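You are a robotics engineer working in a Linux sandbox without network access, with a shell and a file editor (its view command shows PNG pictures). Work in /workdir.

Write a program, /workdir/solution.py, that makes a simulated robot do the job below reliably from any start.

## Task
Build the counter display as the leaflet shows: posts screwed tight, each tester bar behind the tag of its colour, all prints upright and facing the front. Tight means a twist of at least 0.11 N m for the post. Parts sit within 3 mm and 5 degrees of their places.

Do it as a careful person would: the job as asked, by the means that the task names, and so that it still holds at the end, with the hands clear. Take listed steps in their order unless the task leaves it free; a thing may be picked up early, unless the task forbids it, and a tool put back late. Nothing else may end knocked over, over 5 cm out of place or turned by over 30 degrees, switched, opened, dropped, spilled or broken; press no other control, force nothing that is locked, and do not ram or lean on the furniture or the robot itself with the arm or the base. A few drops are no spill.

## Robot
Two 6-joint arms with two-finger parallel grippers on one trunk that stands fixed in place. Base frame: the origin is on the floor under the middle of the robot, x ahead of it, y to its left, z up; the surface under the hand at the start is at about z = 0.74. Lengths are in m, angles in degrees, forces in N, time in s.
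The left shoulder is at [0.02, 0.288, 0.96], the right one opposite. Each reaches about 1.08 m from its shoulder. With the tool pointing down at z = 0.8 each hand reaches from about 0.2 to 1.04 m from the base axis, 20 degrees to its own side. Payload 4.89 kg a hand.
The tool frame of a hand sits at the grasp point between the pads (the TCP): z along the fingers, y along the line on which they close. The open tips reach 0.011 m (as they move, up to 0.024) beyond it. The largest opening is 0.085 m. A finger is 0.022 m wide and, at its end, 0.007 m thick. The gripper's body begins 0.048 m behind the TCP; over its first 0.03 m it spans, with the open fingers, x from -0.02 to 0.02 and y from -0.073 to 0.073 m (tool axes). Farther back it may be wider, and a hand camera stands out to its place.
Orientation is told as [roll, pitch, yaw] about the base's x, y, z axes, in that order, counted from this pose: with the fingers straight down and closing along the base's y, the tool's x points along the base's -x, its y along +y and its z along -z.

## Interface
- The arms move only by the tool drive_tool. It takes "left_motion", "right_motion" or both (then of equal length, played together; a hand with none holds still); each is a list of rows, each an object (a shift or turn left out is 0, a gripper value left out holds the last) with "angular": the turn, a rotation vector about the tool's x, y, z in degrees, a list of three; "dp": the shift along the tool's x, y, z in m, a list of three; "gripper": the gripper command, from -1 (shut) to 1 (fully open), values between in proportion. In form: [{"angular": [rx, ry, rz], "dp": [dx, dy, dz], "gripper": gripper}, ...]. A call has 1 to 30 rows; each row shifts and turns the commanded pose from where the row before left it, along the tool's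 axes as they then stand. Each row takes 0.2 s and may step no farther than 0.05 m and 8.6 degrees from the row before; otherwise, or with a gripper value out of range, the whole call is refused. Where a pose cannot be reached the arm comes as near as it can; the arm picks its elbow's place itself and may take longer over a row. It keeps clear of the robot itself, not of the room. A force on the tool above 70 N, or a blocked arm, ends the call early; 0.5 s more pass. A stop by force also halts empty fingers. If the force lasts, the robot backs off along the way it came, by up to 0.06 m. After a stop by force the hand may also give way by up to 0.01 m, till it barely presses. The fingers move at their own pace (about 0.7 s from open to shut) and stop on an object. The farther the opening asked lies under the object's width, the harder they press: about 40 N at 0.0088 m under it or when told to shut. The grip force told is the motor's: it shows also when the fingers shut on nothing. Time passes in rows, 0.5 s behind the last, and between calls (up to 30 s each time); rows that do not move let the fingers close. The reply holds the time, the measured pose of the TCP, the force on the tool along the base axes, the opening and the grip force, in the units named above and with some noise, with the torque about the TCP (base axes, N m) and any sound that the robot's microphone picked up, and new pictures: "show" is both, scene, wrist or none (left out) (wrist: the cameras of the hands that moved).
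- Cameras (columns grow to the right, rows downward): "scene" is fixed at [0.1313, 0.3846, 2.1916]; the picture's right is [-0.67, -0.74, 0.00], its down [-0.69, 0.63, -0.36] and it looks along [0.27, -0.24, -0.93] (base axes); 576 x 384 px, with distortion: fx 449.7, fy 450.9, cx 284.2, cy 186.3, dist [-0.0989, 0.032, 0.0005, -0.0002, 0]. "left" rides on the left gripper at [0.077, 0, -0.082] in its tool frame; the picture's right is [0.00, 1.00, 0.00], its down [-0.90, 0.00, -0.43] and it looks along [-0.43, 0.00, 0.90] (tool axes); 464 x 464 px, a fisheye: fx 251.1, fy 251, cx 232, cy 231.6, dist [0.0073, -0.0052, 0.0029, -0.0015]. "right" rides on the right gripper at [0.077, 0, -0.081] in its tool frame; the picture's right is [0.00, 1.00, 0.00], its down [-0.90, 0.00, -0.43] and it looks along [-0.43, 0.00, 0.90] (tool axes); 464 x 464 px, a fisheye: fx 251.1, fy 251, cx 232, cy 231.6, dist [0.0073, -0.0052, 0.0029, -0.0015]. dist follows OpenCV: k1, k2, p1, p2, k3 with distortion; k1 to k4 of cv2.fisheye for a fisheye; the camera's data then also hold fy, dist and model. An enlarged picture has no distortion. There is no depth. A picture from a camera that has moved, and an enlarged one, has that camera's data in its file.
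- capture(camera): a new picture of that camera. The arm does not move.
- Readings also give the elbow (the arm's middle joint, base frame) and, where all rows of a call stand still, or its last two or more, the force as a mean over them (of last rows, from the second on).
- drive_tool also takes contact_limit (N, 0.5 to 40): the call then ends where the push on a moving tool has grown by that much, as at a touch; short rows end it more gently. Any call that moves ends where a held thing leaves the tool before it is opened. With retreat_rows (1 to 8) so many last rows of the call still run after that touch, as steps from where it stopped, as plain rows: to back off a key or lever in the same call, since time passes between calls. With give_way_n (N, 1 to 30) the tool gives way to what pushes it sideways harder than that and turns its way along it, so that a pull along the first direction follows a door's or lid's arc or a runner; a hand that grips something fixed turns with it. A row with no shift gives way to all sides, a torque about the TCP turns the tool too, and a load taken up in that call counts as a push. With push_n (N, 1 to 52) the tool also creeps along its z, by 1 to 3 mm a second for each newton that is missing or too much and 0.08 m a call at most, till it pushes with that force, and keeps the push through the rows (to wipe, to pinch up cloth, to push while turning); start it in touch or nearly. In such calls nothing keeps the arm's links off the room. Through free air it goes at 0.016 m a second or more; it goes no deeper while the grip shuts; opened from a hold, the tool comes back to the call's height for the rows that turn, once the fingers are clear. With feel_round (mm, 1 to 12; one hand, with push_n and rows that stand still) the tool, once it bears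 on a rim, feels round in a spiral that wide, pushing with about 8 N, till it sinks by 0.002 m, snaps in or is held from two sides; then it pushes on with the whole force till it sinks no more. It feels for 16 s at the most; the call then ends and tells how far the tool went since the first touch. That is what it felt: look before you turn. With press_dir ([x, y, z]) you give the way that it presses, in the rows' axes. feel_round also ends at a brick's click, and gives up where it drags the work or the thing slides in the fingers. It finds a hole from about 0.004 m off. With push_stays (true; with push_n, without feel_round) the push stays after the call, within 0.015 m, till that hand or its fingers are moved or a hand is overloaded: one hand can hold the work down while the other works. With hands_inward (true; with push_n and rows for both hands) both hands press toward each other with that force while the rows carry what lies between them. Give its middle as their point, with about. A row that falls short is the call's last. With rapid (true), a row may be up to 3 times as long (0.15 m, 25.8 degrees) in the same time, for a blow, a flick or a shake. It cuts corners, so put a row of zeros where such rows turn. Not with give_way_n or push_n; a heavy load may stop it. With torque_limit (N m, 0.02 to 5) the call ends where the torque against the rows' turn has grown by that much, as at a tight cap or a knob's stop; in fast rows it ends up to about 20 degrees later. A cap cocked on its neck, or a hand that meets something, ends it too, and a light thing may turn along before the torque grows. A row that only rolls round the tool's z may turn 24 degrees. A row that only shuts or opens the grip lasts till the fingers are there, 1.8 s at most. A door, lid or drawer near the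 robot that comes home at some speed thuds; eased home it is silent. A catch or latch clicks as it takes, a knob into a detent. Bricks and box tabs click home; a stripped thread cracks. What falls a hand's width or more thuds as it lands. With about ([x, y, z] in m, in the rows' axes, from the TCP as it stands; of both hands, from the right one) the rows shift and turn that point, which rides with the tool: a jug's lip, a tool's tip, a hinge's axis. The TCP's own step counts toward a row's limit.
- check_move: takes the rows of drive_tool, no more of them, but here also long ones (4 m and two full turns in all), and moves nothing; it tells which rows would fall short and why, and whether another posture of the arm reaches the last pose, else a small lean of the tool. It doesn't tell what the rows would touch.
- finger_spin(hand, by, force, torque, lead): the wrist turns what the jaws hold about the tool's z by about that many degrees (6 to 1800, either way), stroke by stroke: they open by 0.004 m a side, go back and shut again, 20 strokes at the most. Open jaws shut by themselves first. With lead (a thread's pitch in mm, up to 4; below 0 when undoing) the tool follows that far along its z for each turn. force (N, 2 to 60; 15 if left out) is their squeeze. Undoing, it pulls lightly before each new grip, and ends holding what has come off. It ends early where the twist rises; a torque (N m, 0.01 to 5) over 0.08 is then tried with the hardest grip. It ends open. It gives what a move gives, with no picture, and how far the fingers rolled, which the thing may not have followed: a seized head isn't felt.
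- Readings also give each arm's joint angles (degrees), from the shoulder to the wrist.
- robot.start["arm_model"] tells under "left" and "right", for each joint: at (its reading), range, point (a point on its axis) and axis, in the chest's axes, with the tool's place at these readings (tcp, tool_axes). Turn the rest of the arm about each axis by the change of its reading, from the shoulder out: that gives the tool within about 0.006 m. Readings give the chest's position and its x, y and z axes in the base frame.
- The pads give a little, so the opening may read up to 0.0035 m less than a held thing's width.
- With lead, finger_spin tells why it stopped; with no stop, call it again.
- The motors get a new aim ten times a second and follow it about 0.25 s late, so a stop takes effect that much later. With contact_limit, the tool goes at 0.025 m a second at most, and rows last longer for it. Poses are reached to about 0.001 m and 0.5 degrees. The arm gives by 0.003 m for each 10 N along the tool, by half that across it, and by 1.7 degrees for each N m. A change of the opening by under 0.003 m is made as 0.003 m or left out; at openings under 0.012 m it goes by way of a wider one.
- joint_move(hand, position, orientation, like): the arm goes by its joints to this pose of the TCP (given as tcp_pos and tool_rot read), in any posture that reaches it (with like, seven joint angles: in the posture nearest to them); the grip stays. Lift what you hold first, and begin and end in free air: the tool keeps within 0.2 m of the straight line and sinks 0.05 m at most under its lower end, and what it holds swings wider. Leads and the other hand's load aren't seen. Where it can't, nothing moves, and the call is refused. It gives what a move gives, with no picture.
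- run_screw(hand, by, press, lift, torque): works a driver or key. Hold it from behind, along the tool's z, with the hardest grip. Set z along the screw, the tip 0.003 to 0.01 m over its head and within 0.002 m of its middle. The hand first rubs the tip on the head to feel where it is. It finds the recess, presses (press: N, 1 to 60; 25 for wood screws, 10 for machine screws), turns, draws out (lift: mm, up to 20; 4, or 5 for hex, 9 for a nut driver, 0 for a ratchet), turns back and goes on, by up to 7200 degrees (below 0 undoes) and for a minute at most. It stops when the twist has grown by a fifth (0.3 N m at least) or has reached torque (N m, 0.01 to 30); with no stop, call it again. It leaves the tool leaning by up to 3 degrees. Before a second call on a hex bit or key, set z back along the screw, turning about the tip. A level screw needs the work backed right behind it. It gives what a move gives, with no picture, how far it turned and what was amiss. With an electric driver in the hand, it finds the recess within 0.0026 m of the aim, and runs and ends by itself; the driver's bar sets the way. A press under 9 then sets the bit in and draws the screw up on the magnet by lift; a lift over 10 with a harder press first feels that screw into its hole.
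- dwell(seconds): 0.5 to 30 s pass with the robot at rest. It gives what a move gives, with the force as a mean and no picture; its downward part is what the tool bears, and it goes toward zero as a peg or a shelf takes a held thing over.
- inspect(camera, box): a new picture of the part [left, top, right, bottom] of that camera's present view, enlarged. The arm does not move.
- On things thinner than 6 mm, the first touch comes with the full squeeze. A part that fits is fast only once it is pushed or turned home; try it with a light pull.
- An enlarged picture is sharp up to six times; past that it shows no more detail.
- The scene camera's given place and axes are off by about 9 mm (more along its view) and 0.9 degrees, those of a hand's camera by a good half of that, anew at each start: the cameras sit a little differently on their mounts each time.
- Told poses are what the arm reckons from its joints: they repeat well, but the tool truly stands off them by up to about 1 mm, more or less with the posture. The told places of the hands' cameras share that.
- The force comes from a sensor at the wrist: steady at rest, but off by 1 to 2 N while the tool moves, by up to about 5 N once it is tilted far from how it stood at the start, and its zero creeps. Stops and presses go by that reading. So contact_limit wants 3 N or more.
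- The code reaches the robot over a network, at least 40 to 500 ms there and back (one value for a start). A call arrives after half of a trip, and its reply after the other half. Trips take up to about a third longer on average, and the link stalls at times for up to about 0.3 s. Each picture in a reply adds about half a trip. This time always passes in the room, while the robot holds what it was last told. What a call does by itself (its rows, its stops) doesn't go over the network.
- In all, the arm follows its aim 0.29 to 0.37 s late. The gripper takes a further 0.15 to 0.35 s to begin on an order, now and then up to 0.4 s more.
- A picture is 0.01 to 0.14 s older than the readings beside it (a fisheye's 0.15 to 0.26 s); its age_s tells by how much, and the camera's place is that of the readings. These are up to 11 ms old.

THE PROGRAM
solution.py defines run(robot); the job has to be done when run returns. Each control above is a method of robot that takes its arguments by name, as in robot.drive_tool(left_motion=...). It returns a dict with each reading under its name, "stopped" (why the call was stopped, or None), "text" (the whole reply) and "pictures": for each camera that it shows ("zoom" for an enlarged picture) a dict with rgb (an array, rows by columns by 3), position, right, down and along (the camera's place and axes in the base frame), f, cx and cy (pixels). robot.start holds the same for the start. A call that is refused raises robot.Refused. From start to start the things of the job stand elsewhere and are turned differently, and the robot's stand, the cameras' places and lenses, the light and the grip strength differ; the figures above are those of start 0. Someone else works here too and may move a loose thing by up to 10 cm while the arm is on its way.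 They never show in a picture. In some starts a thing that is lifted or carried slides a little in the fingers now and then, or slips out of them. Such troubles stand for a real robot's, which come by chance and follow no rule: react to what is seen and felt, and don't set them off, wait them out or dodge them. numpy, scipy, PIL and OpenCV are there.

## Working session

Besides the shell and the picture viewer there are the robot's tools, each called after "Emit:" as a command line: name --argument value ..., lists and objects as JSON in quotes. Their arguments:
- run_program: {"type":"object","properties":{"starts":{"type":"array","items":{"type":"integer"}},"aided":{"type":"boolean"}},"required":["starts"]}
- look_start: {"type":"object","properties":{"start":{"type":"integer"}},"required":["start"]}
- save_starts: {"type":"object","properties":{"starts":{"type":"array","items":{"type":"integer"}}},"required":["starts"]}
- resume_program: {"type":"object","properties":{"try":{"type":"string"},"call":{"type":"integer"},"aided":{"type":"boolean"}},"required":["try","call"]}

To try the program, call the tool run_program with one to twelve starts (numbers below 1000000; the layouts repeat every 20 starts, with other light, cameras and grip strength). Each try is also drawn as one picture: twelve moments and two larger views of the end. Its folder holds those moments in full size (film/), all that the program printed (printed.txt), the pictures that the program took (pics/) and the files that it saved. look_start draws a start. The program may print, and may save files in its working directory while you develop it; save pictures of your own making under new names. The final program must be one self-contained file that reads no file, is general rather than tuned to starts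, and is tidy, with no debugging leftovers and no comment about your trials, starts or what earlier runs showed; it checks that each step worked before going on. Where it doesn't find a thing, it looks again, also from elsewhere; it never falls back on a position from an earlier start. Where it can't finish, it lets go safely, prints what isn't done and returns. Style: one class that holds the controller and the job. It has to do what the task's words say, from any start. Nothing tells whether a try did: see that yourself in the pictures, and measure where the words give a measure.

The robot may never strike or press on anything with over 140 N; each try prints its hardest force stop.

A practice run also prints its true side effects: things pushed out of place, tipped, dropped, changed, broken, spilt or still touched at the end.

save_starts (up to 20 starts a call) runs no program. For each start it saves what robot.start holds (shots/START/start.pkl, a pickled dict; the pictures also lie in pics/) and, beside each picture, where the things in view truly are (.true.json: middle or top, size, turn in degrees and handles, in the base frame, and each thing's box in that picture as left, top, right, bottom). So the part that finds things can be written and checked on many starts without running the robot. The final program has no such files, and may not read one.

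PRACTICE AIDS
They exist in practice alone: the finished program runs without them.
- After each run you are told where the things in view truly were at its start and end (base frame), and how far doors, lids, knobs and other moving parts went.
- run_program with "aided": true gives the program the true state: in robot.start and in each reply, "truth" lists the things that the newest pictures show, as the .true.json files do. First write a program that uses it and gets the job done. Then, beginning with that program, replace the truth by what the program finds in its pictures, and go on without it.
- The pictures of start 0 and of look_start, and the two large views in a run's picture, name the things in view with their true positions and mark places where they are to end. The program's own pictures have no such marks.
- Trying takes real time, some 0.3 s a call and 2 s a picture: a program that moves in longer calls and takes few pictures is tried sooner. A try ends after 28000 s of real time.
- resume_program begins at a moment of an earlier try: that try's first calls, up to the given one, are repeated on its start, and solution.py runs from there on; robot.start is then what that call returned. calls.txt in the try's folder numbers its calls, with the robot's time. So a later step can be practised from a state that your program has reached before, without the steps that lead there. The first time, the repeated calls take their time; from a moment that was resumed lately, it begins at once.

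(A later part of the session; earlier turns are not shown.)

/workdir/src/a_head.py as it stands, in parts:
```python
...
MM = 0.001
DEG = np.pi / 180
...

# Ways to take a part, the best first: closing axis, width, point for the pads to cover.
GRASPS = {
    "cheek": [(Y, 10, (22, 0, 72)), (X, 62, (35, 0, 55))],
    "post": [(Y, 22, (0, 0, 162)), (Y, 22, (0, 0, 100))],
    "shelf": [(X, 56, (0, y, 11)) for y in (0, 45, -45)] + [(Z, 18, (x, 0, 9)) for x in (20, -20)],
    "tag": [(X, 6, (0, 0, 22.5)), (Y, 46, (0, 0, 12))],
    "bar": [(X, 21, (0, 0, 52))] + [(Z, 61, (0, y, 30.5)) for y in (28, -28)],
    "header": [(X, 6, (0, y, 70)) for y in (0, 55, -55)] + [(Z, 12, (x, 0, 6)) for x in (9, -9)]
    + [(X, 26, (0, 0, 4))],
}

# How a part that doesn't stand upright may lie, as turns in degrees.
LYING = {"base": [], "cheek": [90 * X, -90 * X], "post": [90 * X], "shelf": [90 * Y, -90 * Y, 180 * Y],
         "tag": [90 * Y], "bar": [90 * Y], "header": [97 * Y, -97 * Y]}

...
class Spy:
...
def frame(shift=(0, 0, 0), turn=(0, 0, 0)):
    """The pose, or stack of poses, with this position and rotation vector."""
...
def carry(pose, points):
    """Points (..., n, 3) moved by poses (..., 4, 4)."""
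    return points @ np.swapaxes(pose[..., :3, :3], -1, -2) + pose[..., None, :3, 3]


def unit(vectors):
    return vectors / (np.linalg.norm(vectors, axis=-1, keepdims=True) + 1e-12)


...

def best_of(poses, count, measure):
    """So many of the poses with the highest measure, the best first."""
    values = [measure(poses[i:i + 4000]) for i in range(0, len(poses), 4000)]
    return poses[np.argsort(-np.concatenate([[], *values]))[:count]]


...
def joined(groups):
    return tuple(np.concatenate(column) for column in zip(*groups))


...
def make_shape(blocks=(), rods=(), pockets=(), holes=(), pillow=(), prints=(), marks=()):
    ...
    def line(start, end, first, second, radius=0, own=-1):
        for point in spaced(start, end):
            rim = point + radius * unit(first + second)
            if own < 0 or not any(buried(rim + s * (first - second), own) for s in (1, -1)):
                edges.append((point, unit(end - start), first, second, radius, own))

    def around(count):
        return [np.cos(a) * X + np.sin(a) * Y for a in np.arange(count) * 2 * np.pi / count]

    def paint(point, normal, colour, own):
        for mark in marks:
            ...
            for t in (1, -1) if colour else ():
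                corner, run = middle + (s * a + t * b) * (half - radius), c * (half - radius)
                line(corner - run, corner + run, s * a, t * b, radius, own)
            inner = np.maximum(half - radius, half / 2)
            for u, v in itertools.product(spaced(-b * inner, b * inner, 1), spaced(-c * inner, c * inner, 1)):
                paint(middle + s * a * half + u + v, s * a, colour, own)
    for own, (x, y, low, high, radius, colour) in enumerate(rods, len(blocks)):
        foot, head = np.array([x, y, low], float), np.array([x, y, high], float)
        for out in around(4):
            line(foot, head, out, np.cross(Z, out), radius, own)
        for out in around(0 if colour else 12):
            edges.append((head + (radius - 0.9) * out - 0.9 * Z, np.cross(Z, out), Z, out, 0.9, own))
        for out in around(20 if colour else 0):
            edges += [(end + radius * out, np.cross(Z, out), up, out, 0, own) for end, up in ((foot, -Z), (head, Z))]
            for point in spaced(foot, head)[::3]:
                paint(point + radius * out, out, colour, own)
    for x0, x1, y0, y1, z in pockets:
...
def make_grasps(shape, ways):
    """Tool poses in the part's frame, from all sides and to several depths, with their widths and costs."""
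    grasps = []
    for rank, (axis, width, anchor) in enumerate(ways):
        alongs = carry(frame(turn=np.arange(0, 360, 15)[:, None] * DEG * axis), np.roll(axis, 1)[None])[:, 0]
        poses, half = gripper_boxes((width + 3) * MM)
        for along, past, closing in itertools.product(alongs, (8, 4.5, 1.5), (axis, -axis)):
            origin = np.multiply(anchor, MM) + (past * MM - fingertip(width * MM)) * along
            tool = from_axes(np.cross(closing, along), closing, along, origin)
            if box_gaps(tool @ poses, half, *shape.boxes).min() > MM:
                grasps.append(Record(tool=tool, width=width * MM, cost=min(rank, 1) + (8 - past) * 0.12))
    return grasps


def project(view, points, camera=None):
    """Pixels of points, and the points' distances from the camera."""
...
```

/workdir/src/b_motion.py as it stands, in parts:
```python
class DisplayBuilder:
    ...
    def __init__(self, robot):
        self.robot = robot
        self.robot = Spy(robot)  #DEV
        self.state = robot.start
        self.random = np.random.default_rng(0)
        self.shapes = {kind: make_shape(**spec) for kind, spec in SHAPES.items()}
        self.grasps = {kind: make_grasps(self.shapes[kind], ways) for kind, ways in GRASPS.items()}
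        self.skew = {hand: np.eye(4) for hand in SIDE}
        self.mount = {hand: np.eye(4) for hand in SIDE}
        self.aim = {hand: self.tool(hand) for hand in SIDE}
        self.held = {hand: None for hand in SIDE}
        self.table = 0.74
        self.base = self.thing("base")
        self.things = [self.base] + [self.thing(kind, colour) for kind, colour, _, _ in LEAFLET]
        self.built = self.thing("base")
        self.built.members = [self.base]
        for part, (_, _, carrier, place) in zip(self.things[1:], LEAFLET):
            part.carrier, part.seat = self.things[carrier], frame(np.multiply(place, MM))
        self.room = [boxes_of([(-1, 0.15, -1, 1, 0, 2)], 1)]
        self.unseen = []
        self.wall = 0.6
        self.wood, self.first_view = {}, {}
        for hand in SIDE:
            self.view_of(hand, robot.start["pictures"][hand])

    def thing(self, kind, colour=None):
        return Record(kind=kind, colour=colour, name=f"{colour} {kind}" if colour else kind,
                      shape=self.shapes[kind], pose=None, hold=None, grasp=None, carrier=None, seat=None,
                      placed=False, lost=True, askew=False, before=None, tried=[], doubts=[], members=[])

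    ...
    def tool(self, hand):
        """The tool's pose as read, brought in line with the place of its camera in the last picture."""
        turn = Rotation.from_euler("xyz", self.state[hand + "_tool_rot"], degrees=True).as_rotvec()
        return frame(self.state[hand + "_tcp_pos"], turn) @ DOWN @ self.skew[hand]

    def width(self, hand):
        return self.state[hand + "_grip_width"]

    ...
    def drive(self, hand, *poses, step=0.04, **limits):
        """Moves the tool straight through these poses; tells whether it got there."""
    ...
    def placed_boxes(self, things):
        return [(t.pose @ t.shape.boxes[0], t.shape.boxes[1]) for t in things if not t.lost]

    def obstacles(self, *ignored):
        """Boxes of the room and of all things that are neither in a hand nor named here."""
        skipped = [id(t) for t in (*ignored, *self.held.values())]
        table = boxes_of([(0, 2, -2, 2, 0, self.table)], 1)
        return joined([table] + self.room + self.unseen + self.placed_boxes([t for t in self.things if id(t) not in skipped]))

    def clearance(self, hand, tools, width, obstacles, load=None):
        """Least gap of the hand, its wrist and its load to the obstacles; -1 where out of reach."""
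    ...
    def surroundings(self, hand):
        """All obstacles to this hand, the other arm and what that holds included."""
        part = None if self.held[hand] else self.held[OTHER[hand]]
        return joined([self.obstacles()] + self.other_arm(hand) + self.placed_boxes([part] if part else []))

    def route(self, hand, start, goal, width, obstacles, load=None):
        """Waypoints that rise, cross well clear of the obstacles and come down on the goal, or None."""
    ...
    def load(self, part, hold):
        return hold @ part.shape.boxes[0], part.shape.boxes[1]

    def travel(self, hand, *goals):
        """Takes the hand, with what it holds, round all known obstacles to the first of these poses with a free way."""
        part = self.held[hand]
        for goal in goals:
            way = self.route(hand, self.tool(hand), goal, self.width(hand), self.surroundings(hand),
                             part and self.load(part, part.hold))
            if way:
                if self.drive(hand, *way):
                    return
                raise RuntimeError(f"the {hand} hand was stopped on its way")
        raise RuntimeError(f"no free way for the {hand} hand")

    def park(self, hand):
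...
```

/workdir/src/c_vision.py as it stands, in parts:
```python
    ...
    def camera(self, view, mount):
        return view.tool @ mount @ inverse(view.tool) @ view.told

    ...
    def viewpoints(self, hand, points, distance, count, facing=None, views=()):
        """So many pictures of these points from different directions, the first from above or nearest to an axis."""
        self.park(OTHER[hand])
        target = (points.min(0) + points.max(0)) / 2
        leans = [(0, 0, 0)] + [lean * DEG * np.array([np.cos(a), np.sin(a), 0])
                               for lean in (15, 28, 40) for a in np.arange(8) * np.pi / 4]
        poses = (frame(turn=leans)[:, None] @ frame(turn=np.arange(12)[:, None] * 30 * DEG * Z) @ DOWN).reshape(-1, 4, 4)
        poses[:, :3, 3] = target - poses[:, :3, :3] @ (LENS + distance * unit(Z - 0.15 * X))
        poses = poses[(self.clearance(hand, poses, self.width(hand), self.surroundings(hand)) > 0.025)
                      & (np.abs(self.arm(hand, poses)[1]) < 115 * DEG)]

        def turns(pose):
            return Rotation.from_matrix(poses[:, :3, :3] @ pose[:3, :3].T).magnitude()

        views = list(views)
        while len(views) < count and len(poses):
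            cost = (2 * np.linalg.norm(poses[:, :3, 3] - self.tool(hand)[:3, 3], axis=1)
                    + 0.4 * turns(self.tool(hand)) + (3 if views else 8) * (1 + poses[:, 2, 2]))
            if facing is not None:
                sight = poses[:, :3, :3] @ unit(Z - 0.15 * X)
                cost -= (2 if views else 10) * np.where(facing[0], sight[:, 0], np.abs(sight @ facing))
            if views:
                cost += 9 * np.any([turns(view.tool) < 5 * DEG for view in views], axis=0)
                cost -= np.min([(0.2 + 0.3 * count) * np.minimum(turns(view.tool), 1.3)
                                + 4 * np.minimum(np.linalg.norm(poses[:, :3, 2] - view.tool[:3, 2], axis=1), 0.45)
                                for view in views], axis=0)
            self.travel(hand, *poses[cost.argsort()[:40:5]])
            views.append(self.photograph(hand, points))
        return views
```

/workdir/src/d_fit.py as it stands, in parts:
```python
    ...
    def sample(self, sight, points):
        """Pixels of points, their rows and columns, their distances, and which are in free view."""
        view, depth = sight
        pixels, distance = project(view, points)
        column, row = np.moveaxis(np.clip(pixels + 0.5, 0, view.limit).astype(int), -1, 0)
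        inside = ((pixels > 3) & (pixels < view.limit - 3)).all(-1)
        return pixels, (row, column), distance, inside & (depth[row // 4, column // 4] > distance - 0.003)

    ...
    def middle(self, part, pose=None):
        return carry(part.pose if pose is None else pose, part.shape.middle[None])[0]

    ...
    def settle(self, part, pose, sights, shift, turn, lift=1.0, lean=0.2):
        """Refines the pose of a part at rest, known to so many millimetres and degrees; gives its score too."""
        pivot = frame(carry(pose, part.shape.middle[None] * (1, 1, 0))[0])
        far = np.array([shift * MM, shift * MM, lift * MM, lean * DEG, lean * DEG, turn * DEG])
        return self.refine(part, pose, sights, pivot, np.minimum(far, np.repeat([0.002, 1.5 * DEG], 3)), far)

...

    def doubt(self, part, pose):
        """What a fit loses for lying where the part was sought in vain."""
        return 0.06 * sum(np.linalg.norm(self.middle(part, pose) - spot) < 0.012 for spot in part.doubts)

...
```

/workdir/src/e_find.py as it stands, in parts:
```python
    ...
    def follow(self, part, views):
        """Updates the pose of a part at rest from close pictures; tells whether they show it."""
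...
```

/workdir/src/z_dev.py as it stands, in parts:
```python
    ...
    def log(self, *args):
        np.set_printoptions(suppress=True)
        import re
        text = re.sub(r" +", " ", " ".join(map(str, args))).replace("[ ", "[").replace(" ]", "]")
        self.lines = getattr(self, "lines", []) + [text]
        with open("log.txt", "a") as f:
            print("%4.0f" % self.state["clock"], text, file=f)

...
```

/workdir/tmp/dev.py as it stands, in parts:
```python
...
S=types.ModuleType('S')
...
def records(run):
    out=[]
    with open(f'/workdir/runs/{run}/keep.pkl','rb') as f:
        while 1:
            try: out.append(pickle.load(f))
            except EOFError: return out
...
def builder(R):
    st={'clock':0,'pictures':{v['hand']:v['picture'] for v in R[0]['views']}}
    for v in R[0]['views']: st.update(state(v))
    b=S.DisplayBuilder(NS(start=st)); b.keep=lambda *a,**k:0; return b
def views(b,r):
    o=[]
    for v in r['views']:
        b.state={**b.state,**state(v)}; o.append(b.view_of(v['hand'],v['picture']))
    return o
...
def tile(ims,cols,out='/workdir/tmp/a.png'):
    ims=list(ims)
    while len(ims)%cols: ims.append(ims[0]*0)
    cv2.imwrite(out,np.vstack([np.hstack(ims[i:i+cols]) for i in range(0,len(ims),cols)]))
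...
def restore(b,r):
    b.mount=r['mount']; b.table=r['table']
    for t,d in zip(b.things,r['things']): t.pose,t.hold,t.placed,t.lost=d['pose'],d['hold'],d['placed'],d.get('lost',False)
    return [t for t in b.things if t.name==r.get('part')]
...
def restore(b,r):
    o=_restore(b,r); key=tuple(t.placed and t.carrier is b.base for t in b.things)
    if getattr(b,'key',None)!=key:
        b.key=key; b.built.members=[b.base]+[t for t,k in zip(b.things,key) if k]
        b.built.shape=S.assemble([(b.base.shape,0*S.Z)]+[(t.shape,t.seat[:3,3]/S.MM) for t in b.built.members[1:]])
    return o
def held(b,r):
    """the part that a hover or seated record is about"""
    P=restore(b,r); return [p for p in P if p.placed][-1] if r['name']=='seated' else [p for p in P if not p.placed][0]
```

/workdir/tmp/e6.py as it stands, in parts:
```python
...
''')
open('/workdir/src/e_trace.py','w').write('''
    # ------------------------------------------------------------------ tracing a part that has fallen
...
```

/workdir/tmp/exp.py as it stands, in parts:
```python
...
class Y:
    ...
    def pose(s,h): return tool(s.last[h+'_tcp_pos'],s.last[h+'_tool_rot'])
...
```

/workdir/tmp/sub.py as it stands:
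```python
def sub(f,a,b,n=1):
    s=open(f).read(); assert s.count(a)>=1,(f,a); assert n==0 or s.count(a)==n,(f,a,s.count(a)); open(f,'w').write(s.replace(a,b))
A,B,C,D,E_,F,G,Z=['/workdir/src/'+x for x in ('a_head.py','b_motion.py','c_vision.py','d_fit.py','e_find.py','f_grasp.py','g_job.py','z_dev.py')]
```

```bash
cd /workdir; sed -n 304,330p runs/028_start101/log.txt | cut -c1-200;  cut -c1-190 runs/028_start106/log.txt | sed -n '/== shelf/,$p' | tail -52
```

```text
3432 == charcoal bar
3448  plan charcoal bar left cost 0.0 width 0.021 along [0. -0. -1.] [0. 0. 68.]
3460  follow charcoal bar 0.46 [0.1 0. -3.5] [0. 0.1 -0.4] | err [-0.8 -0.3 -0.5] y-90.0 t90
3467  shut left 0.0207 42.8 [-1.6, -1.0, 0.9]
3474  DROP charcoal bar [525.1 -16.4 929.6] [0. 0.1 -0.1]
3477  TROUBLE dropped on purpose
3527  trace charcoal bar 0.47 4304 [493.4 -42.4 790.7] [21.6 -90.8 -48.5] | err [-0.6 -1.4 1.7] y-108.0 t136
3527  plan charcoal bar left cost 10.0 width 0.061 along [-0.71 -0.71 0.] [8. 36. 30.]
3564  follow charcoal bar 0.15 [-1. -0.6 -0.6] [-0.6 0.9 -0.7] | err [-1.6 -1.9 1.1] y-108.0 t136
3616  trace charcoal bar 0.47 4368 [492.6 -41. 788.5] [21.6 -89.9 -46.] | err [-1.4 0. -0.5] y-108.0 t136
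3616  plan charcoal bar left cost 10.2 width 0.061 along [-0.87 -0.5 0.] [9. 33. 30.]
3654  follow charcoal bar 0.48 [0.8 1.1 2.3] [0.8 -0.5 -2.8] | err [-0.6 1.1 1.8] y-108.0 t136
3661  shut left 0.0609 42.7 [-0.5, -0.8, -0.2]
3663  hold charcoal bar 0.15 [0. -0.8 -1.9] [0.6 0. -0.4] | err [-0.8 -0.6 -0.9] y-109.0 t136
3673  hold charcoal bar 0.20 [0.2 1.1 -0.6] [0.6 0.4 -0.4] | err [-0.7 2.1 2.1] y-38.0 t132
3693  shut right 0.0207 43.0 [-1.3, 1.5, 2.2]
3706  hold charcoal bar 0.47 [-2.6 -0.9 -1.1] [1.2 0.1 0.1] | err [-1.2 0.9 0.7] y-90.0 t90
3706  follow shelf 0.57 [2.4 5.1 4.2] [-0.2 -0. 0.5] | err [-0.9 1. -1.1] y-89.0 t3
3711  hold charcoal bar 0.45 [0.2 -0.2 0.2] [-0.1 -0.2 -0.] | err [-1. 1. 0.8] y-89.0 t90
3711  follow shelf 0.59 [0.5 -0.1 -0.6] [-0.1 0.2 0.3] | err [-0.4 0.9 -1.6] y-89.0 t3
3721  peck [0. 0.] [0.3 -0.5 0.2] [-0.7, 1.1, 1.0]
3732  follow shelf 0.50 [2.4 -1.6 0.9] [-0.1 -0.3 1.9] | err [2.1 -0.6 -0.7] y-89.0 t3
3732  seated charcoal bar 0.57 0.23 [-0.7 0.8 3.8] [-5.3 -0.5 0.1] | err [-1.3 0.1 2.3] y-89.0 t90
3732 == oat bar
3748  plan oat bar left cost 0.0 width 0.021 along [0. -0. -1.] [0. 0. 68.]
3762  follow oat bar 0.44 [-0.3 0.6 -0.1] [0. 0.5 -0.4] | err [-1. -0.1 1.2] y-90.0 t90
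3769  shut left 0.0213 42.8 [-0.6, -0.9, 1.1]
1319 == shelf
1341  plan shelf left cost 0.0 width 0.056 along [0. -0. -1.] [0. 0. 23.]
1351  follow shelf 0.74 [0.6 0.4 1.1] [-0.6 0. -0.] | err [1.1 0.5 0.9] y7.0 t0
1359  shut left 0.0562 41.0 [0.3, -0.9, 1.1]
1364  DROP shelf [540.8 398.3 832.9] [0.2 0.5 91.]
1367  TROUBLE dropped on purpose
1410  trace shelf 0.59 2203 [539.7 399.1 756.9] [-125.7 -124.7 -4.5] | err [-0.3 2.1 -0.1] y0.0 t0
1410  plan shelf left cost 9.4 width 0.056 along [0. 0. 1.] [0. -0. -4.]
1440  follow shelf 0.66 [0.8 -0.9 0.5] [-0.3 0.1 0.] | err [0.5 1.2 0.5] y0.0 t0
1446  !advance stopped in row 14 (left hand): the force on the tool changed by as much as was asked; the commanded pose now lies on the row's line, as far along as the tool got [1.2 1.5 -6.]
1447  !advance stopped in row 2 (left hand): the force on the tool changed by as much as was asked; the commanded pose now lies on the row's line, as far along as the tool got [0.8 1.3 -6.] 
1450  TROUBLE the left hand met something on its way to the shelf
1493  trace shelf 0.55 2418 [539.7 398.6 756.9] [0.1 -0.1 89.5] | err [-0.3 1.6 -0.1] y0.0 t0
1493  plan shelf left cost 0.3 width 0.056 along [0. -0. -1.] [0. 0. 23.]
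1525  follow shelf 0.72 [0.8 -0.5 1.1] [-0.2 0.3 0.] | err [0.5 1.1 1.] y0.0 t0
1533  shut left 0.0562 41.5 [1.7, -2.8, 4.5]
1541  hold shelf 0.68 [-1.6 1.1 -0.2] [-0.3 0.2 -0.3] | err [0.3 0.5 0.8] y-90.0 t1
1541  follow base 0.56 [0.7 -1.7 -0.9] [0.3 -0.1 -0.6] | err [-0.4 -0.7 -0.] y-90.0 t0
1548  hold shelf 0.63 [0. -0.2 -2.3] [-0.1 0.1 -0.1] | err [-0. 0.5 0.5] y-91.0 t0
1548  follow base 0.56 [0.3 0. -0.1] [0.2 0.1 0.1] | err [-0.1 -0.6 -0.1] y-90.0 t0
1558  peck [0. 0.] [-0.3 -0.4 0.7] [0.0, -0.9, -0.5]
1568  follow base 0.68 [0.4 1.1 -0.] [0.2 -0.1 0.1] | err [0.3 0.4 -0.1] y-90.0 t0
1568  seated shelf 0.75 0.22 [0.6 0.1 10.8] [-0.4 -0.6 -0.2] | err [0.4 1.1 0.6] y-90.0 t0
1568 == shelf
1587  plan shelf left cost 0.0 width 0.056 along [0. -0. -1.] [0. 0. 23.]
1596  follow shelf 0.72 [-0.3 -0.3 1.5] [-1.1 0.1 0.] | err [1.1 0.5 0.9] y7.0 t0
1604  shut left 0.0562 41.4 [0.4, -1.8, 1.8]
1608  !stop left stopped in row 8 (left hand): the held thing left the tool; [0.001 0.001 -0.001] [-0.001 0. 0.001] [0.522, 0.4589, 0.8605] [0.1, 0.2, -3.5]
1608  TROUBLE the shelf has left the fingers
1652  trace shelf 0.63 5851 [525.8 468.3 757.2] [-120.6 131.3 3.] | err [-0.2 0.3 0.2] y-4.0 t0
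1652  plan shelf left cost 9.2 width 0.056 along [0. 0. 1.] [0. -0. -1.]
1682  follow shelf 0.68 [0.5 -0.2 0.6] [-0.3 -0. -0.] | err [0.3 0.1 0.8] y-4.0 t0
1690  shut left 0.0566 41.8 [-0.4, -1.3, 4.2]
1693  hold shelf 0.51 [0.3 -0.2 -0.5] [-0.3 -0. -0.2] | err [1.1 0.3 0.2] y-5.0 t0
1704  hold shelf 0.32 [0.3 0.9 -0.6] [-0.1 0. 0.] | err [0.7 1.8 0.3] y48.0 t92
1722  shut right 0.0566 41.5 [1.5, -1.3, 1.4]
1726  TROUBLE no free way for the left hand
1726  TROUBLE no free way for the left hand
1726  TROUBLE no free way for the left hand
1726  TROUBLE no free way for the left hand
1746  !stop right [0.002 0.002 -0.134] [0.006 0.002 -0.004] [0.5127, 0.4511, 0.9327] [-0.1, 44.7, -90.1]
```

```bash
cd /workdir/tmp; cat > t43.py <<'EOF'
from dev import *
ims=[]
R=records('028_start101')
for i,r in enumerate(R):
    if r['name']=='again' and r['part'] in('charcoal tag','header') and not any(r['part']==q for q in ims):
        ims.append(r['part']); rr=R[i+1]
        for v in [r['views'][0]]+rr['views'][:2]:
            im=v['picture']['rgb'][...,::-1]; im=np.clip(im*(200/np.percentile(im,97)),0,255).astype(np.uint8)
            ims.append(cv2.resize(im,(464,464))[::-1,::-1].copy())
tile([i for i in ims if not isinstance(i,str)],3)
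EOF
python t43.py 2>&1 | tail -3
```

```text
    if r['name']=='again' and r['part'] in('charcoal tag','header') and not any(r['part']==q for q in ims):
                                                                            ~~~^^^^^^^^^^^^^^^^^^^^^^^^^^^
ValueError: The truth value of an array with more than one element is ambiguous. Use a.any() or a.all()
```

```bash
cd /workdir/tmp; cat > t43.py <<'EOF'
from dev import *
ims=[];seen=[]
R=records('028_start101')
for i,r in enumerate(R):
    if r['name']=='again' and r['part'] in('charcoal tag','header') and r['part'] not in seen:
        seen.append(r['part']); rr=R[i+1]
        for v in [r['views'][0]]+rr['views'][:2]:
            im=v['picture']['rgb'][...,::-1]; im=np.clip(im*(200/np.percentile(im,97)),0,255).astype(np.uint8)
            ims.append(cv2.resize(im,(464,464))[::-1,::-1].copy())
tile(ims,3)
EOF
python t43.py 2>&1 | tail -3
```

```text
(no output)
```

View /workdir/tmp/a.png

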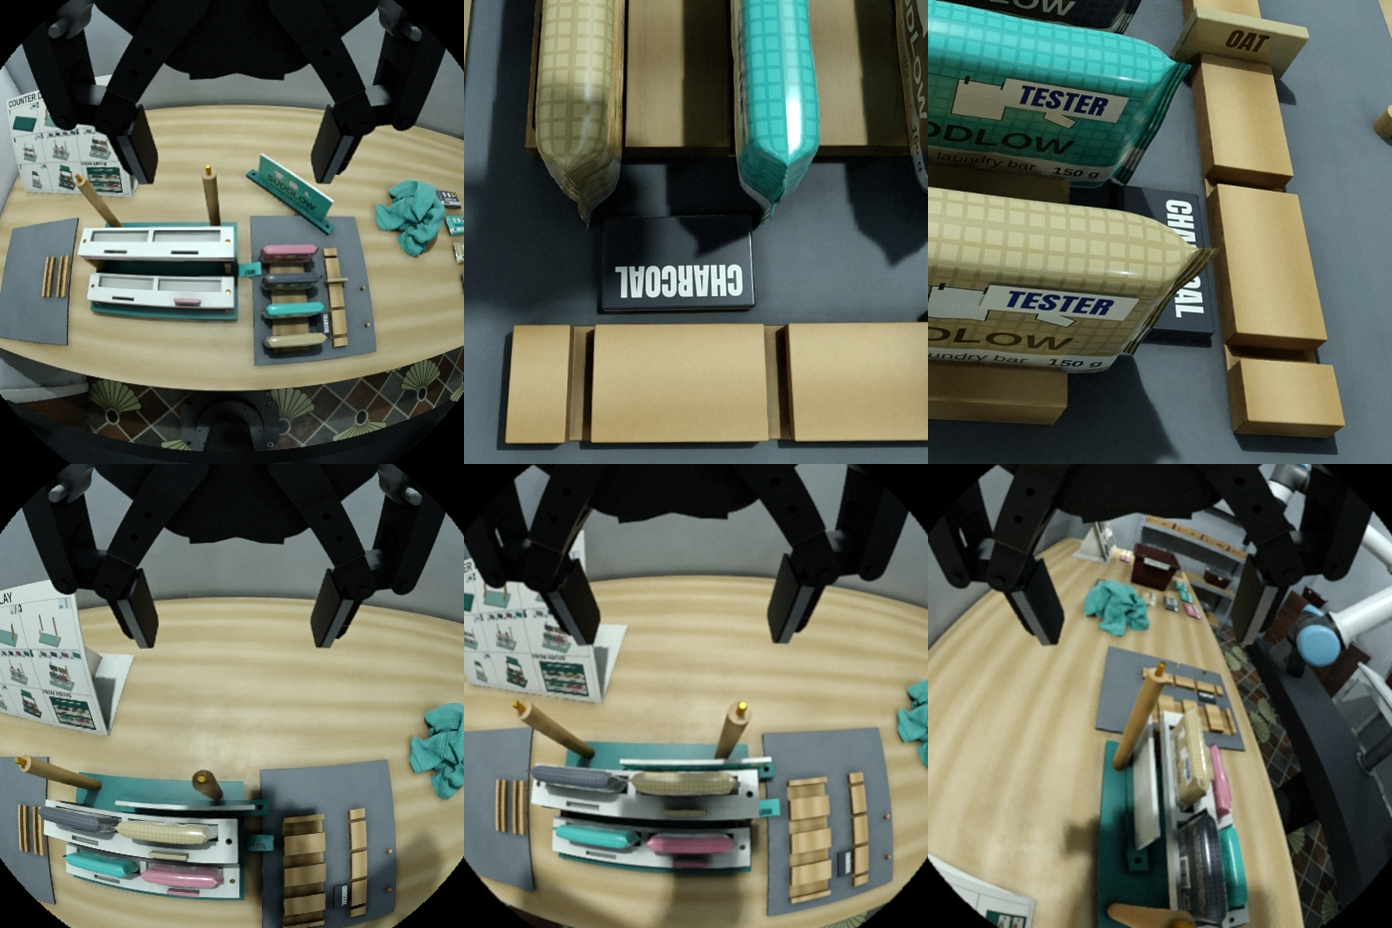

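```bash
cd /workdir; python - <<'EOF'
import json,glob
for s in (0,5,12):
  f=glob.glob(f'shots/{s}/pics/*scene*.true.json')[0]
  T=json.load(open(f)); T=T if isinstance(T,list) else T.get('things',T)
  for t in T: print(s,{k:t[k] for k in t if k in('name','centre','size','yaw')}) if s==0 or t['name'] in('display base',) else 0
EOF
cd tmp; cat > t44.py <<'EOF'
from dev import *
from t42 import rect
R=records('027_start96'); b=builder(R); b.log=lambda *a:0
ims=[]
def plan(view,pose,z,xs,ys,sc=2.5):
    Yg,Xg=np.meshgrid(np.arange(ys[0],ys[1],-1/sc),np.arange(xs[0],xs[1],-1/sc))
    P=np.stack([Xg,Yg,z+0*Xg],-1)*1e-3
    px=S.project(view,S.carry(pose,P.reshape(-1,3)))[0].reshape(*Yg.shape,2).astype(np.float32)
    im=cv2.remap(view.raw['rgb'][...,::-1].copy(),px,None,cv2.INTER_CUBIC)
    im=np.clip(im*(220/np.percentile(im,98)),0,255).astype(np.uint8)
    for y in range(-80,81,10): cv2.line(im,(int((ys[0]-y)*sc),0),(int((ys[0]-y)*sc),8 if y else 20),(0,0,255))
    for x in range(-80,81,10): cv2.line(im,(0,int((xs[0]-x)*sc)),(12 if x else 24,int((xs[0]-x)*sc)),(0,0,255))
    return im
for name,z in (('oat tag',8),('oat bar',12),('cheek',12),('post',5)):
    r=[r for r in R if r['name']=='approach' and r['part']==name][0]
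    p=[p for p in restore(b,r) if not p.placed][0]; V=views(b,r)
    if name=='cheek': p.pose=p.pose@S.frame(turn=[0,0,np.pi/2])
    ims.append(plan(V[0],p.pose,z,(80,-80),(80,-80)))
tile(ims,4)
EOF
python t44.py
```

```text
0 {'name': 'stepped cheek', 'centre': [0.558, 0.281, 0.801], 'size': [0.01, 0.132, 0.102], 'yaw': -91.0}
0 {'name': 'stepped cheek', 'centre': [0.557, 0.234, 0.801], 'size': [0.01, 0.132, 0.102], 'yaw': -91.0}
0 {'name': 'display shelf', 'centre': [0.512, 0.472, 0.757], 'size': [0.292, 0.056, 0.018], 'yaw': -176.0}
0 {'name': 'tester soap bar', 'centre': [0.501, -0.224, 0.78], 'size': [0.115, 0.061, 0.021], 'yaw': -89.0}
0 {'name': 'scent tag', 'centre': [0.614, -0.324, 0.763], 'size': [0.046, 0.006, 0.027], 'yaw': -89.0}
0 {'name': 'tester soap bar', 'centre': [0.613, -0.223, 0.78], 'size': [0.115, 0.061, 0.021], 'yaw': -89.0}
0 {'name': 'scent tag', 'centre': [0.502, -0.325, 0.763], 'size': [0.046, 0.006, 0.027], 'yaw': -89.0}
0 {'name': 'display shelf', 'centre': [0.56, 0.355, 0.757], 'size': [0.292, 0.056, 0.018], 'yaw': -1.0}
0 {'name': 'tester soap bar', 'centre': [0.557, -0.224, 0.78], 'size': [0.115, 0.061, 0.021], 'yaw': -89.0}
0 {'name': 'scent tag', 'centre': [0.446, -0.326, 0.763], 'size': [0.046, 0.006, 0.027], 'yaw': -89.0}
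0 {'name': 'tester soap bar', 'centre': [0.445, -0.225, 0.78], 'size': [0.115, 0.061, 0.021], 'yaw': -89.0}
0 {'name': 'scent tag', 'centre': [0.558, -0.325, 0.763], 'size': [0.046, 0.006, 0.027], 'yaw': -89.0}
0 {'name': 'header sign', 'centre': [0.787, -0.341, 0.785], 'size': [0.248, 0.026, 0.091], 'yaw': -102.0}
0 {'name': 'post', 'centre': [0.462, -0.393, 0.851], 'size': [0.022, 0.022, 0.206], 'yaw': 91.0}
0 {'name': 'post', 'centre': [0.542, -0.392, 0.851], 'size': [0.022, 0.022, 0.206], 'yaw': 91.0}
0 {'name': 'display base', 'centre': [0.593, 0.03, 0.756], 'size': [0.31, 0.208, 0.032], 'yaw': -90.0}
5 {'name': 'display base', 'centre': [0.743, -0.02, 0.756], 'size': [0.31, 0.208, 0.032], 'yaw': -90.0}
```

View /workdir/tmp/a.png

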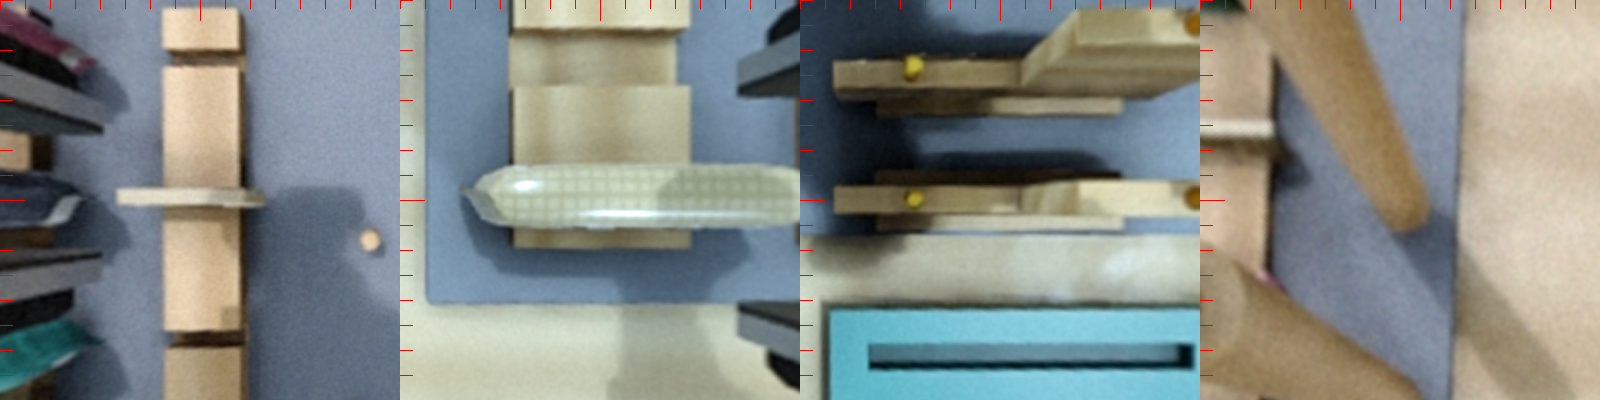

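```bash
cd /workdir; cp -r src tmp/src_028; cd tmp; cat > e1.py <<'EOF'
from sub import *
T='/workdir/src/e_trace.py'
sub(A,'''# Ways to take a part, the best first: closing axis, width, point for the pads to cover.
GRASPS = {
    "cheek": [(Y, 10, (22, 0, 72)), (X, 62, (35, 0, 55))],
    "post": [(Y, 22, (0, 0, 162)), (Y, 22, (0, 0, 100))],
    "shelf": [(X, 56, (0, y, 11)) for y in (0, 45, -45)] + [(Z, 18, (x, 0, 9)) for x in (20, -20)],
    "tag": [(X, 6, (0, 0, 22.5)), (Y, 46, (0, 0, 12))],
    "bar": [(X, 21, (0, 0, 52))] + [(Z, 61, (0, y, 30.5)) for y in (28, -28)],
    "header": [(X, 6, (0, y, 70)) for y in (0, 55, -55)] + [(Z, 12, (x, 0, 6)) for x in (9, -9)]
    + [(X, 26, (0, 0, 4))],
}
''','''# Ways to take a part: cost, closing axis, width, points for the pads to cover.
GRASPS = {
    "cheek": [(0, Y, 10, [(22, 0, 72)]), (1, X, 62, [(35, 0, 55)]), (3, Y, 10, [(-52, 0, 14), (52, 0, 14)]),
              (3, Z, 28, [(-12, 0, 14), (-56, 0, 14)])],
    "post": [(0, Y, 22, [(0, 0, 162)]), (1, Y, 22, [(0, 0, 100)]), (4, Y, 22, [(0, 0, 30)])],
    "shelf": [(0, X, 56, [(0, 0, 11)]), (1, X, 56, [(0, 45, 11), (0, -45, 11)]), (1, Z, 18, [(20, 0, 9), (-20, 0, 9)])],
    "tag": [(0, X, 6, [(0, 0, 22.5)]), (1, Y, 46, [(0, 0, 12)]), (2, Y, 46, [(0, 0, 22), (0, 0, 5)]),
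            (2, X, 6, [(0, 0, 4.5), (0, 18, 13.5), (0, -18, 13.5)]), (3, Z, 27, [(0, y, 13.5) for y in (0, 16, -16)])],
    "bar": [(0, X, 21, [(0, 0, 52)]), (1, Z, 61, [(0, 28, 30.5), (0, -28, 30.5)]),
            (2, X, 21, [(0, 0, 9), (0, 32, 30.5), (0, -32, 30.5)]), (2, Z, 61, [(0, 0, 30.5)])],
    "header": [(0, X, 6, [(0, 0, 70)]), (1, X, 6, [(0, 55, 70), (0, -55, 70)]), (1, Z, 12, [(9, 0, 6), (-9, 0, 6)]),
               (1, X, 26, [(0, 0, 4)]), (4, X, 6, [(0, 82, 60), (0, -82, 60)])],
}

# Patches that tell which way round a part is: x of the face, then y and z ranges of print and of plain ground.
PRINTS = {
    "tag": [(-3, [(-7, 7, 14.5, 22)], [(-21.5, -20.5, 14, 24), (20.5, 21.5, 14, 24), (-18, 18, 24.5, 25)])],
    "bar": [(-10.5, [(19, 28, 36, 48), (-6, 4, 36, 48)], [(8, 15, 34, 46), (31, 37, 33, 43), (-39, -31, 32, 39)]),
            (10.5, [(-12, 14, 15, 30)], [(-14, 14, 35, 39), (-21, -17, 15, 30), (20, 23, 15, 30)])],
}

# The piece of rack round a part that stands in one.
RACKS = {"cheek": (-50, 50, -11, 11, -3, 12), "tag": (-28, 28, -15, 15, -3, 8), "bar": (-28, 28, -35, 35, -3, 12)}
''')
sub(A,'''"tag": [90 * Y], "bar": [90 * Y], "header"''','''"tag": [90 * Y, -90 * Y], "bar": [90 * Y, -90 * Y], "header"''')
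sub(A,'''    for rank, (axis, width, anchor) in enumerate(ways):
''','''    for cost, axis, width, anchors in ways:
''')
sub(A,'''for along, past, closing in itertools.product(alongs, (8, 4.5, 1.5), (axis, -axis)):''','''for anchor, along, past, closing in itertools.product(anchors, alongs, (8, 4.5, 1.5), (axis, -axis)):''')
sub(A,'cost=min(rank, 1) + (8 - past) * 0.12','cost=cost + (8 - past) * 0.12')
sub(A,'''def best_of(''','''def ring(count):
    """So many level directions all round."""
    angles = np.arange(count)[:, None] * 2 * np.pi / count
    return np.cos(angles) * X + np.sin(angles) * Y


def best_of(''')
sub(A,'''    def around(count):
        return [np.cos(a) * X + np.sin(a) * Y for a in np.arange(count) * 2 * np.pi / count]

''','')
sub(A,'in around(','in ring(',0)
sub(C,'''        leans = [(0, 0, 0)] + [lean * DEG * np.array([np.cos(a), np.sin(a), 0])
                               for lean in (15, 28, 40) for a in np.arange(8) * np.pi / 4]
''','''        leans = np.vstack([0 * Z] + [lean * DEG * ring(8) for lean in (15, 28, 40)])
''')
sub(B,"askew=False, before=None, tried=[], doubts=[], members=[])","askew=False, before=None, odds=np.zeros(4), tried=[], doubts=[], members=[])")
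sub(B,"        self.unseen = []\n","        self.unseen, self.racks = [], []\n")
sub(B,"        return joined([table] + self.room + self.unseen + self.placed_boxes([t for t in self.things if id(t) not in skipped]))",
"""        things = self.placed_boxes([t for t in self.things if id(t) not in skipped])
        return joined([table] + self.room + self.racks + self.unseen + things)""")
sub(B,'''    def travel(self, hand, *goals):
        """Takes the hand, with what it holds, round all known obstacles to the first of these poses with a free way."""
        part = self.held[hand]
        for goal in goals:
            way = self.route(hand, self.tool(hand), goal, self.width(hand), self.surroundings(hand),
                             part and self.load(part, part.hold))
            if way:
                if self.drive(hand, *way):
                    return
                raise RuntimeError(f"the {hand} hand was stopped on its way")
        raise RuntimeError(f"no free way for the {hand} hand")
''','''    def move_clear(self, hand, distance, ways, margin):
        """Shifts the hand and its load in the direction that best keeps this margin, by choice the first."""
        part = self.held[hand]
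        poses = frame(np.linspace(0, distance, 5)[1:, None, None] * ways) @ self.aim[hand]
        gaps = self.clearance(hand, poses.reshape(-1, 4, 4), self.width(hand), self.surroundings(hand),
                              part and self.load(part, part.hold))
        worth = np.minimum(gaps, margin).reshape(4, -1).mean(0) + 0.005 * ways @ ways[0]
        self.drive(hand, poses[-1, worth.argmax()], step=0.005, contact_limit=25)

    def travel(self, hand, *goals):
        """Takes the hand, with what it holds, round all known obstacles to the first of these poses with a free way."""
        part = self.held[hand]
        for cramped in range(3):
            if cramped:
                self.log("  !cramped", hand)  #DEV
                self.move_clear(hand, 0.06, unit(np.vstack([Z, Z + ring(8), ring(8), ring(8) - Z])), 0.03)
            for goal in goals:
                way = self.route(hand, self.tool(hand), goal, self.width(hand), self.surroundings(hand),
                                 part and self.load(part, part.hold))
                if way:
                    if self.drive(hand, *way):
                        return
                    raise RuntimeError(f"the {hand} hand was stopped on its way")
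        raise RuntimeError(f"no free way for the {hand} hand")
''')
# prints
sub(D,'''    def doubt(self, part, pose):''','''    def legibility(self, part, pose, sight):
        """Above 0 if a picture shows the part's print where this pose has it, below 0 if it shows something else."""
        view, total = sight[0], 0
        for x, *patches in PRINTS[part.kind]:
            tones, share = [], min(2.5 * np.sign(x) * pose[:3, 0] @ unit(view.camera[:3, 3] - self.middle(part, pose)), 1)
            for ranges in patches:
                points = np.vstack([np.mgrid[x:x + 1, y0:y1:9j, z0:z1:6j].reshape(3, -1).T for y0, y1, z0, z1 in ranges])
                _, at, _, free = self.sample(sight, carry(pose, points * MM))
                tones.append(np.log(view.rgb[at][free] + 10))
                share *= free.mean()
            if share > 0.2:
                ink, ground = (np.linalg.norm(tone - np.median(tones[1], axis=0), axis=1) for tone in tones)
                total += share * (np.sign(ink[:, None] - np.maximum(ground, 0.2)).mean() - 0.3)
        return total

    def read_print(self, part, views):
        """Adds what the pictures tell to the odds of each flip; tells whether the part is noted the right way round."""
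        if part.kind not in PRINTS:
            return True
        flips, sights = self.flips(part, part.pose), self.sights(views, part)
        part.odds += [sum(self.legibility(part, pose, sight) for sight in sights) for pose in flips]
        best = part.odds.argmax()
        self.log("  print", part.name, part.odds.round(2))  #DEV
        part.pose, part.odds = flips[best], part.odds[np.arange(4) ^ best] - part.odds[best]
        return best == 0

    def doubt(self, part, pose):''')
EOF
python e1.py; cat > t45.py <<'EOF'
from dev import *
import sys
for run in sys.argv[1:]:
    R=records(run); b=builder(R); b.log=lambda *a:0
    for r in R:
        if r['name']=='seated' and r['part'][-3:] in('tag','bar'):
            p=held(b,r); V=views(b,r); s=b.sights(V,p)[0]
            b.follow(p.carrier,V); p.pose=b.settle(p,p.pose,[s],1,1,1,1)[0]
            print(run,p.name,np.array([b.legibility(p,q,s) for q in b.flips(p,p.pose)],float),'%.2f'%(-p.pose[:3,0]@S.unit(V[0].camera[:3,3]-b.middle(p))))
EOF
python t45.py 028_start101 027_start96 027_start97 027_start85 027_start99 026_start73
```

```text
028_start101 rose tag [0.5 0.  0.  0. ] 0.59
028_start101 oat tag [-0.7  0.   0.   0. ] 0.75
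028_start101 mint bar [ 0.3  -0.05 -0.46 -0.07] 0.49
028_start101 mint bar [-0.09  0.02 -0.58 -0.21] 0.75
028_start101 mint bar [-0.21 -0.1  -0.52 -0.07] 0.33
028_start101 mint bar [ 0.69 -0.36 -0.53  0.  ] 0.59
028_start101 rose bar [ 0.47 -0.16 -0.58 -0.25] 0.76
028_start101 rose bar [ 0.33 -0.41 -0.64 -0.41] 0.45
028_start101 rose bar [ 0.47 -0.56 -0.58 -0.45] 0.61
028_start101 rose bar [ 0.64 -0.49 -0.62  0.16] 0.60
028_start101 charcoal bar [ 0.69 -0.46 -0.25 -0.1 ] 0.78
028_start101 oat bar [-0.17  0.25 -0.19  0.01] 0.74
027_start96 mint tag [0.52 0.   0.   0.  ] 0.73
027_start96 rose tag [0.29 0.   0.   0.  ] 0.72
027_start96 charcoal tag [0.13 0.   0.   0.  ] 0.73
027_start96 charcoal tag [ 0.35  0.    0.   -0.36] 0.37
027_start96 charcoal tag [-0.26  0.    0.    0.  ] 0.57
027_start96 charcoal tag [0.23 0.   0.   0.  ] 0.72
027_start96 oat tag [0.06 0.   0.   0.  ] 0.72
027_start96 mint bar [ 0.41 -0.43 -0.62  0.2 ] 0.74
027_start96 rose bar [ 0.69 -0.39 -0.78  0.02] 0.73
027_start96 charcoal bar [ 0.69 -0.58 -0.03  0.07] 0.73
027_start96 oat bar [ 0.69 -0.24 -0.82 -0.05] 0.73
027_start97 mint tag [-0.44  0.    0.    0.  ] 0.75
027_start97 mint tag [0.11 0.   0.   0.  ] 0.31
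027_start97 mint tag [-0.42  0.    0.   -0.23] 0.55
027_start97 mint tag [0.42 0.   0.   0.  ] 0.72
027_start97 rose tag [0.44 0.   0.   0.  ] 0.70
027_start97 charcoal tag [0.25 0.   0.   0.  ] 0.71
027_start97 oat tag [0.17 0.   0.   0.  ] 0.72
027_start97 mint bar [ 0.59 -0.45 -0.44  0.19] 0.72
027_start97 mint bar [ 0.7  -0.47 -0.51 -0.01] 0.40
027_start97 rose bar [ 0.7  -0.37 -0.77  0.04] 0.75
027_start97 charcoal bar [ 0.69 -0.55  0.09  0.08] 0.72
027_start97 oat bar [ 0.69 -0.31 -0.83 -0.03] 0.72
027_start97 oat bar [ 0.53 -0.3  -0.62 -0.3 ] 0.40
027_start85 mint tag [0.17 0.   0.   0.  ] 0.73
027_start85 rose tag [0.51 0.   0.   0.  ] 0.72
027_start85 charcoal tag [0.35 0.   0.   0.  ] 0.75
027_start85 oat tag [0.1 0.  0.  0. ] 0.72
027_start85 mint bar [ 0.58 -0.39 -0.43  0.04] 0.73
027_start85 rose bar [ 0.62 -0.29 -0.69 -0.12] 0.73
027_start85 charcoal bar [ 0.7  -0.7   0.02 -0.05] 0.74
027_start85 oat bar [ 0.58 -0.48 -0.6  -0.11] 0.73
027_start99 mint tag [0.3 0.  0.  0. ] 0.75
027_start99 rose tag [0.45 0.   0.   0.  ] 0.74
027_start99 charcoal tag [0.62 0.   0.   0.  ] 0.74
027_start99 oat tag [0.08 0.   0.   0.  ] 0.73
027_start99 mint bar [ 0.44 -0.63 -0.45 -0.03] 0.75
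027_start99 mint bar [ 0.66 -0.51 -0.49 -0.28] 0.39
027_start99 rose bar [ 0.68 -0.37 -0.48 -0.03] 0.75
027_start99 charcoal bar [ 0.69 -0.58 -0.11  0.15] 0.74
027_start99 oat bar [ 0.68 -0.24 -0.77  0.08] 0.74
026_start73 mint tag [0.37 0.   0.   0.  ] 0.72
026_start73 rose tag [0.54 0.   0.   0.  ] 0.72
026_start73 charcoal tag [0.23 0.   0.   0.  ] 0.74
026_start73 oat tag [0.14 0.   0.   0.  ] 0.71
026_start73 mint bar [ 0.6  -0.42 -0.66  0.16] 0.73
026_start73 rose bar [ 0.62 -0.43 -0.61 -0.01] 0.73
026_start73 charcoal bar [ 0.51 -0.2  -0.18 -0.25] 0.74
026_start73 charcoal bar [ 0.53 -0.23 -0.19 -0.33] 0.74
026_start73 charcoal bar [ 0.69 -0.54 -0.09 -0.04] 0.75
026_start73 oat bar [ 0.6  -0.36 -0.71 -0.07] 0.73
026_start73 oat bar [ 0.58 -0.28 -0.67 -0.1 ] 0.73
```

```bash
cd /workdir/tmp; cat > e2.py <<'EOF'
from sub import *
sub(A,'''# Patches that tell which way round a part is: x of the face, then y and z ranges of print and of plain ground.
PRINTS = {
    "tag": [(-3, [(-7, 7, 14.5, 22)], [(-21.5, -20.5, 14, 24), (20.5, 21.5, 14, 24), (-18, 18, 24.5, 25)])],
    "bar": [(-10.5, [(19, 28, 36, 48), (-6, 4, 36, 48)], [(8, 15, 34, 46), (31, 37, 33, 43), (-39, -31, 32, 39)]),
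            (10.5, [(-12, 14, 15, 30)], [(-14, 14, 35, 39), (-21, -17, 15, 30), (20, 23, 15, 30)])],
}''','''# Faces that tell which way round a part is: x, the least share of the print that stands out,
# then y and z ranges of print and of plain ground.
PRINTS = {
    "tag": [(-3, 0.3, [(-7, 7, 14.5, 22)], [(-21.5, -20, 14, 24), (20, 21.5, 14, 24), (-18, 18, 24.5, 25)])],
    "bar": [(-10.5, 0.72, [(19, 28, 36, 48), (-6, 4, 36, 48)], [(8, 15, 34, 46), (31, 37, 33, 43), (-39, -31, 32, 39)]),
            (10.5, 0.68, [(-12, 14, 15, 30)], [(-14, 14, 35, 39), (-21, -17, 15, 30), (20, 23, 15, 30)])],
}''')
sub(D,"for x, *patches in PRINTS","for x, least, *patches in PRINTS")
sub(D,"total += share * (np.sign(ink[:, None] - np.maximum(ground, 0.2)).mean() - 0.3)","total += 2 * share * ((ink[:, None] > np.maximum(ground, 0.2)).mean() - least)")
EOF
python e2.py; python t45.py 028_start101 027_start96 027_start97 027_start80 027_start86 | awk '{print}' | grep "tag\|101"; cat t39.py
```

```text
028_start101 rose tag [1.2 0.  0.  0. ] 0.59
028_start101 oat tag [0. 0. 0. 0.] 0.75
028_start101 mint bar [ 0.16 -0.11 -0.52 -0.21] 0.49
028_start101 mint bar [-0.23 -0.04 -0.64 -0.35] 0.75
028_start101 mint bar [-0.32 -0.15 -0.57 -0.18] 0.33
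028_start101 mint bar [ 0.55 -0.42 -0.59 -0.14] 0.59
028_start101 rose bar [ 0.33 -0.22 -0.64 -0.39] 0.76
028_start101 rose bar [ 0.19 -0.47 -0.7  -0.55] 0.45
028_start101 rose bar [ 0.33 -0.62 -0.64 -0.59] 0.61
028_start101 rose bar [ 0.5  -0.55 -0.68  0.02] 0.60
028_start101 charcoal bar [ 0.55 -0.52 -0.31 -0.24] 0.78
028_start101 oat bar [-0.31  0.19 -0.25 -0.13] 0.74
027_start96 mint tag [1.22 0.   0.   0.  ] 0.73
027_start96 rose tag [0.99 0.   0.   0.  ] 0.72
027_start96 charcoal tag [0.85 0.   0.   0.  ] 0.73
027_start96 charcoal tag [ 1.04  0.    0.   -0.17] 0.37
027_start96 charcoal tag [0.49 0.   0.   0.  ] 0.57
027_start96 charcoal tag [0.9 0.  0.  0. ] 0.72
027_start96 oat tag [0.76 0.   0.   0.  ] 0.72
027_start97 mint tag [0.26 0.   0.   0.  ] 0.75
027_start97 mint tag [0.67 0.   0.   0.  ] 0.31
027_start97 mint tag [ 0.32  0.    0.   -0.04] 0.55
027_start97 mint tag [1.12 0.   0.   0.  ] 0.72
027_start97 rose tag [1.14 0.   0.   0.  ] 0.70
027_start97 charcoal tag [0.95 0.   0.   0.  ] 0.71
027_start97 oat tag [0.87 0.   0.   0.  ] 0.72
027_start86 mint tag [1.04 0.   0.   0.  ] 0.71
027_start86 rose tag [1.06 0.   0.   0.  ] 0.70
027_start86 charcoal tag [1.21 0.   0.   0.  ] 0.71
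027_start86 oat tag [0.87 0.   0.   0.  ] 0.70
from dev import *
R=records('027_start89'); b=builder(R); b.log=lambda *a:print(*a)
r=[r for r in R if r['name']=='over' and r['clock']>282][0]; p=[t for t in restore(b,r) or b.things if t.kind=='cheek' and not t.placed][0]; V=views(b,r)
p.before=NS(pose=p.pose,area=r['area'],views=V)
t=time.time(); cells,space=b.new_space(p,V); print(cells.shape,time.time()-t,b.lumps(cells,space))
d=np.linalg.norm(cells-[0.572,-0.191,0.793],axis=-1); space=np.where(d<0.075,1.,0); L=b.lumps(cells,space)
t=time.time(); f,s=b.fit_lump(p,V,cells[0,0,0],space,L[0]); print(time.time()-t,s,b.brief(p,f))
```

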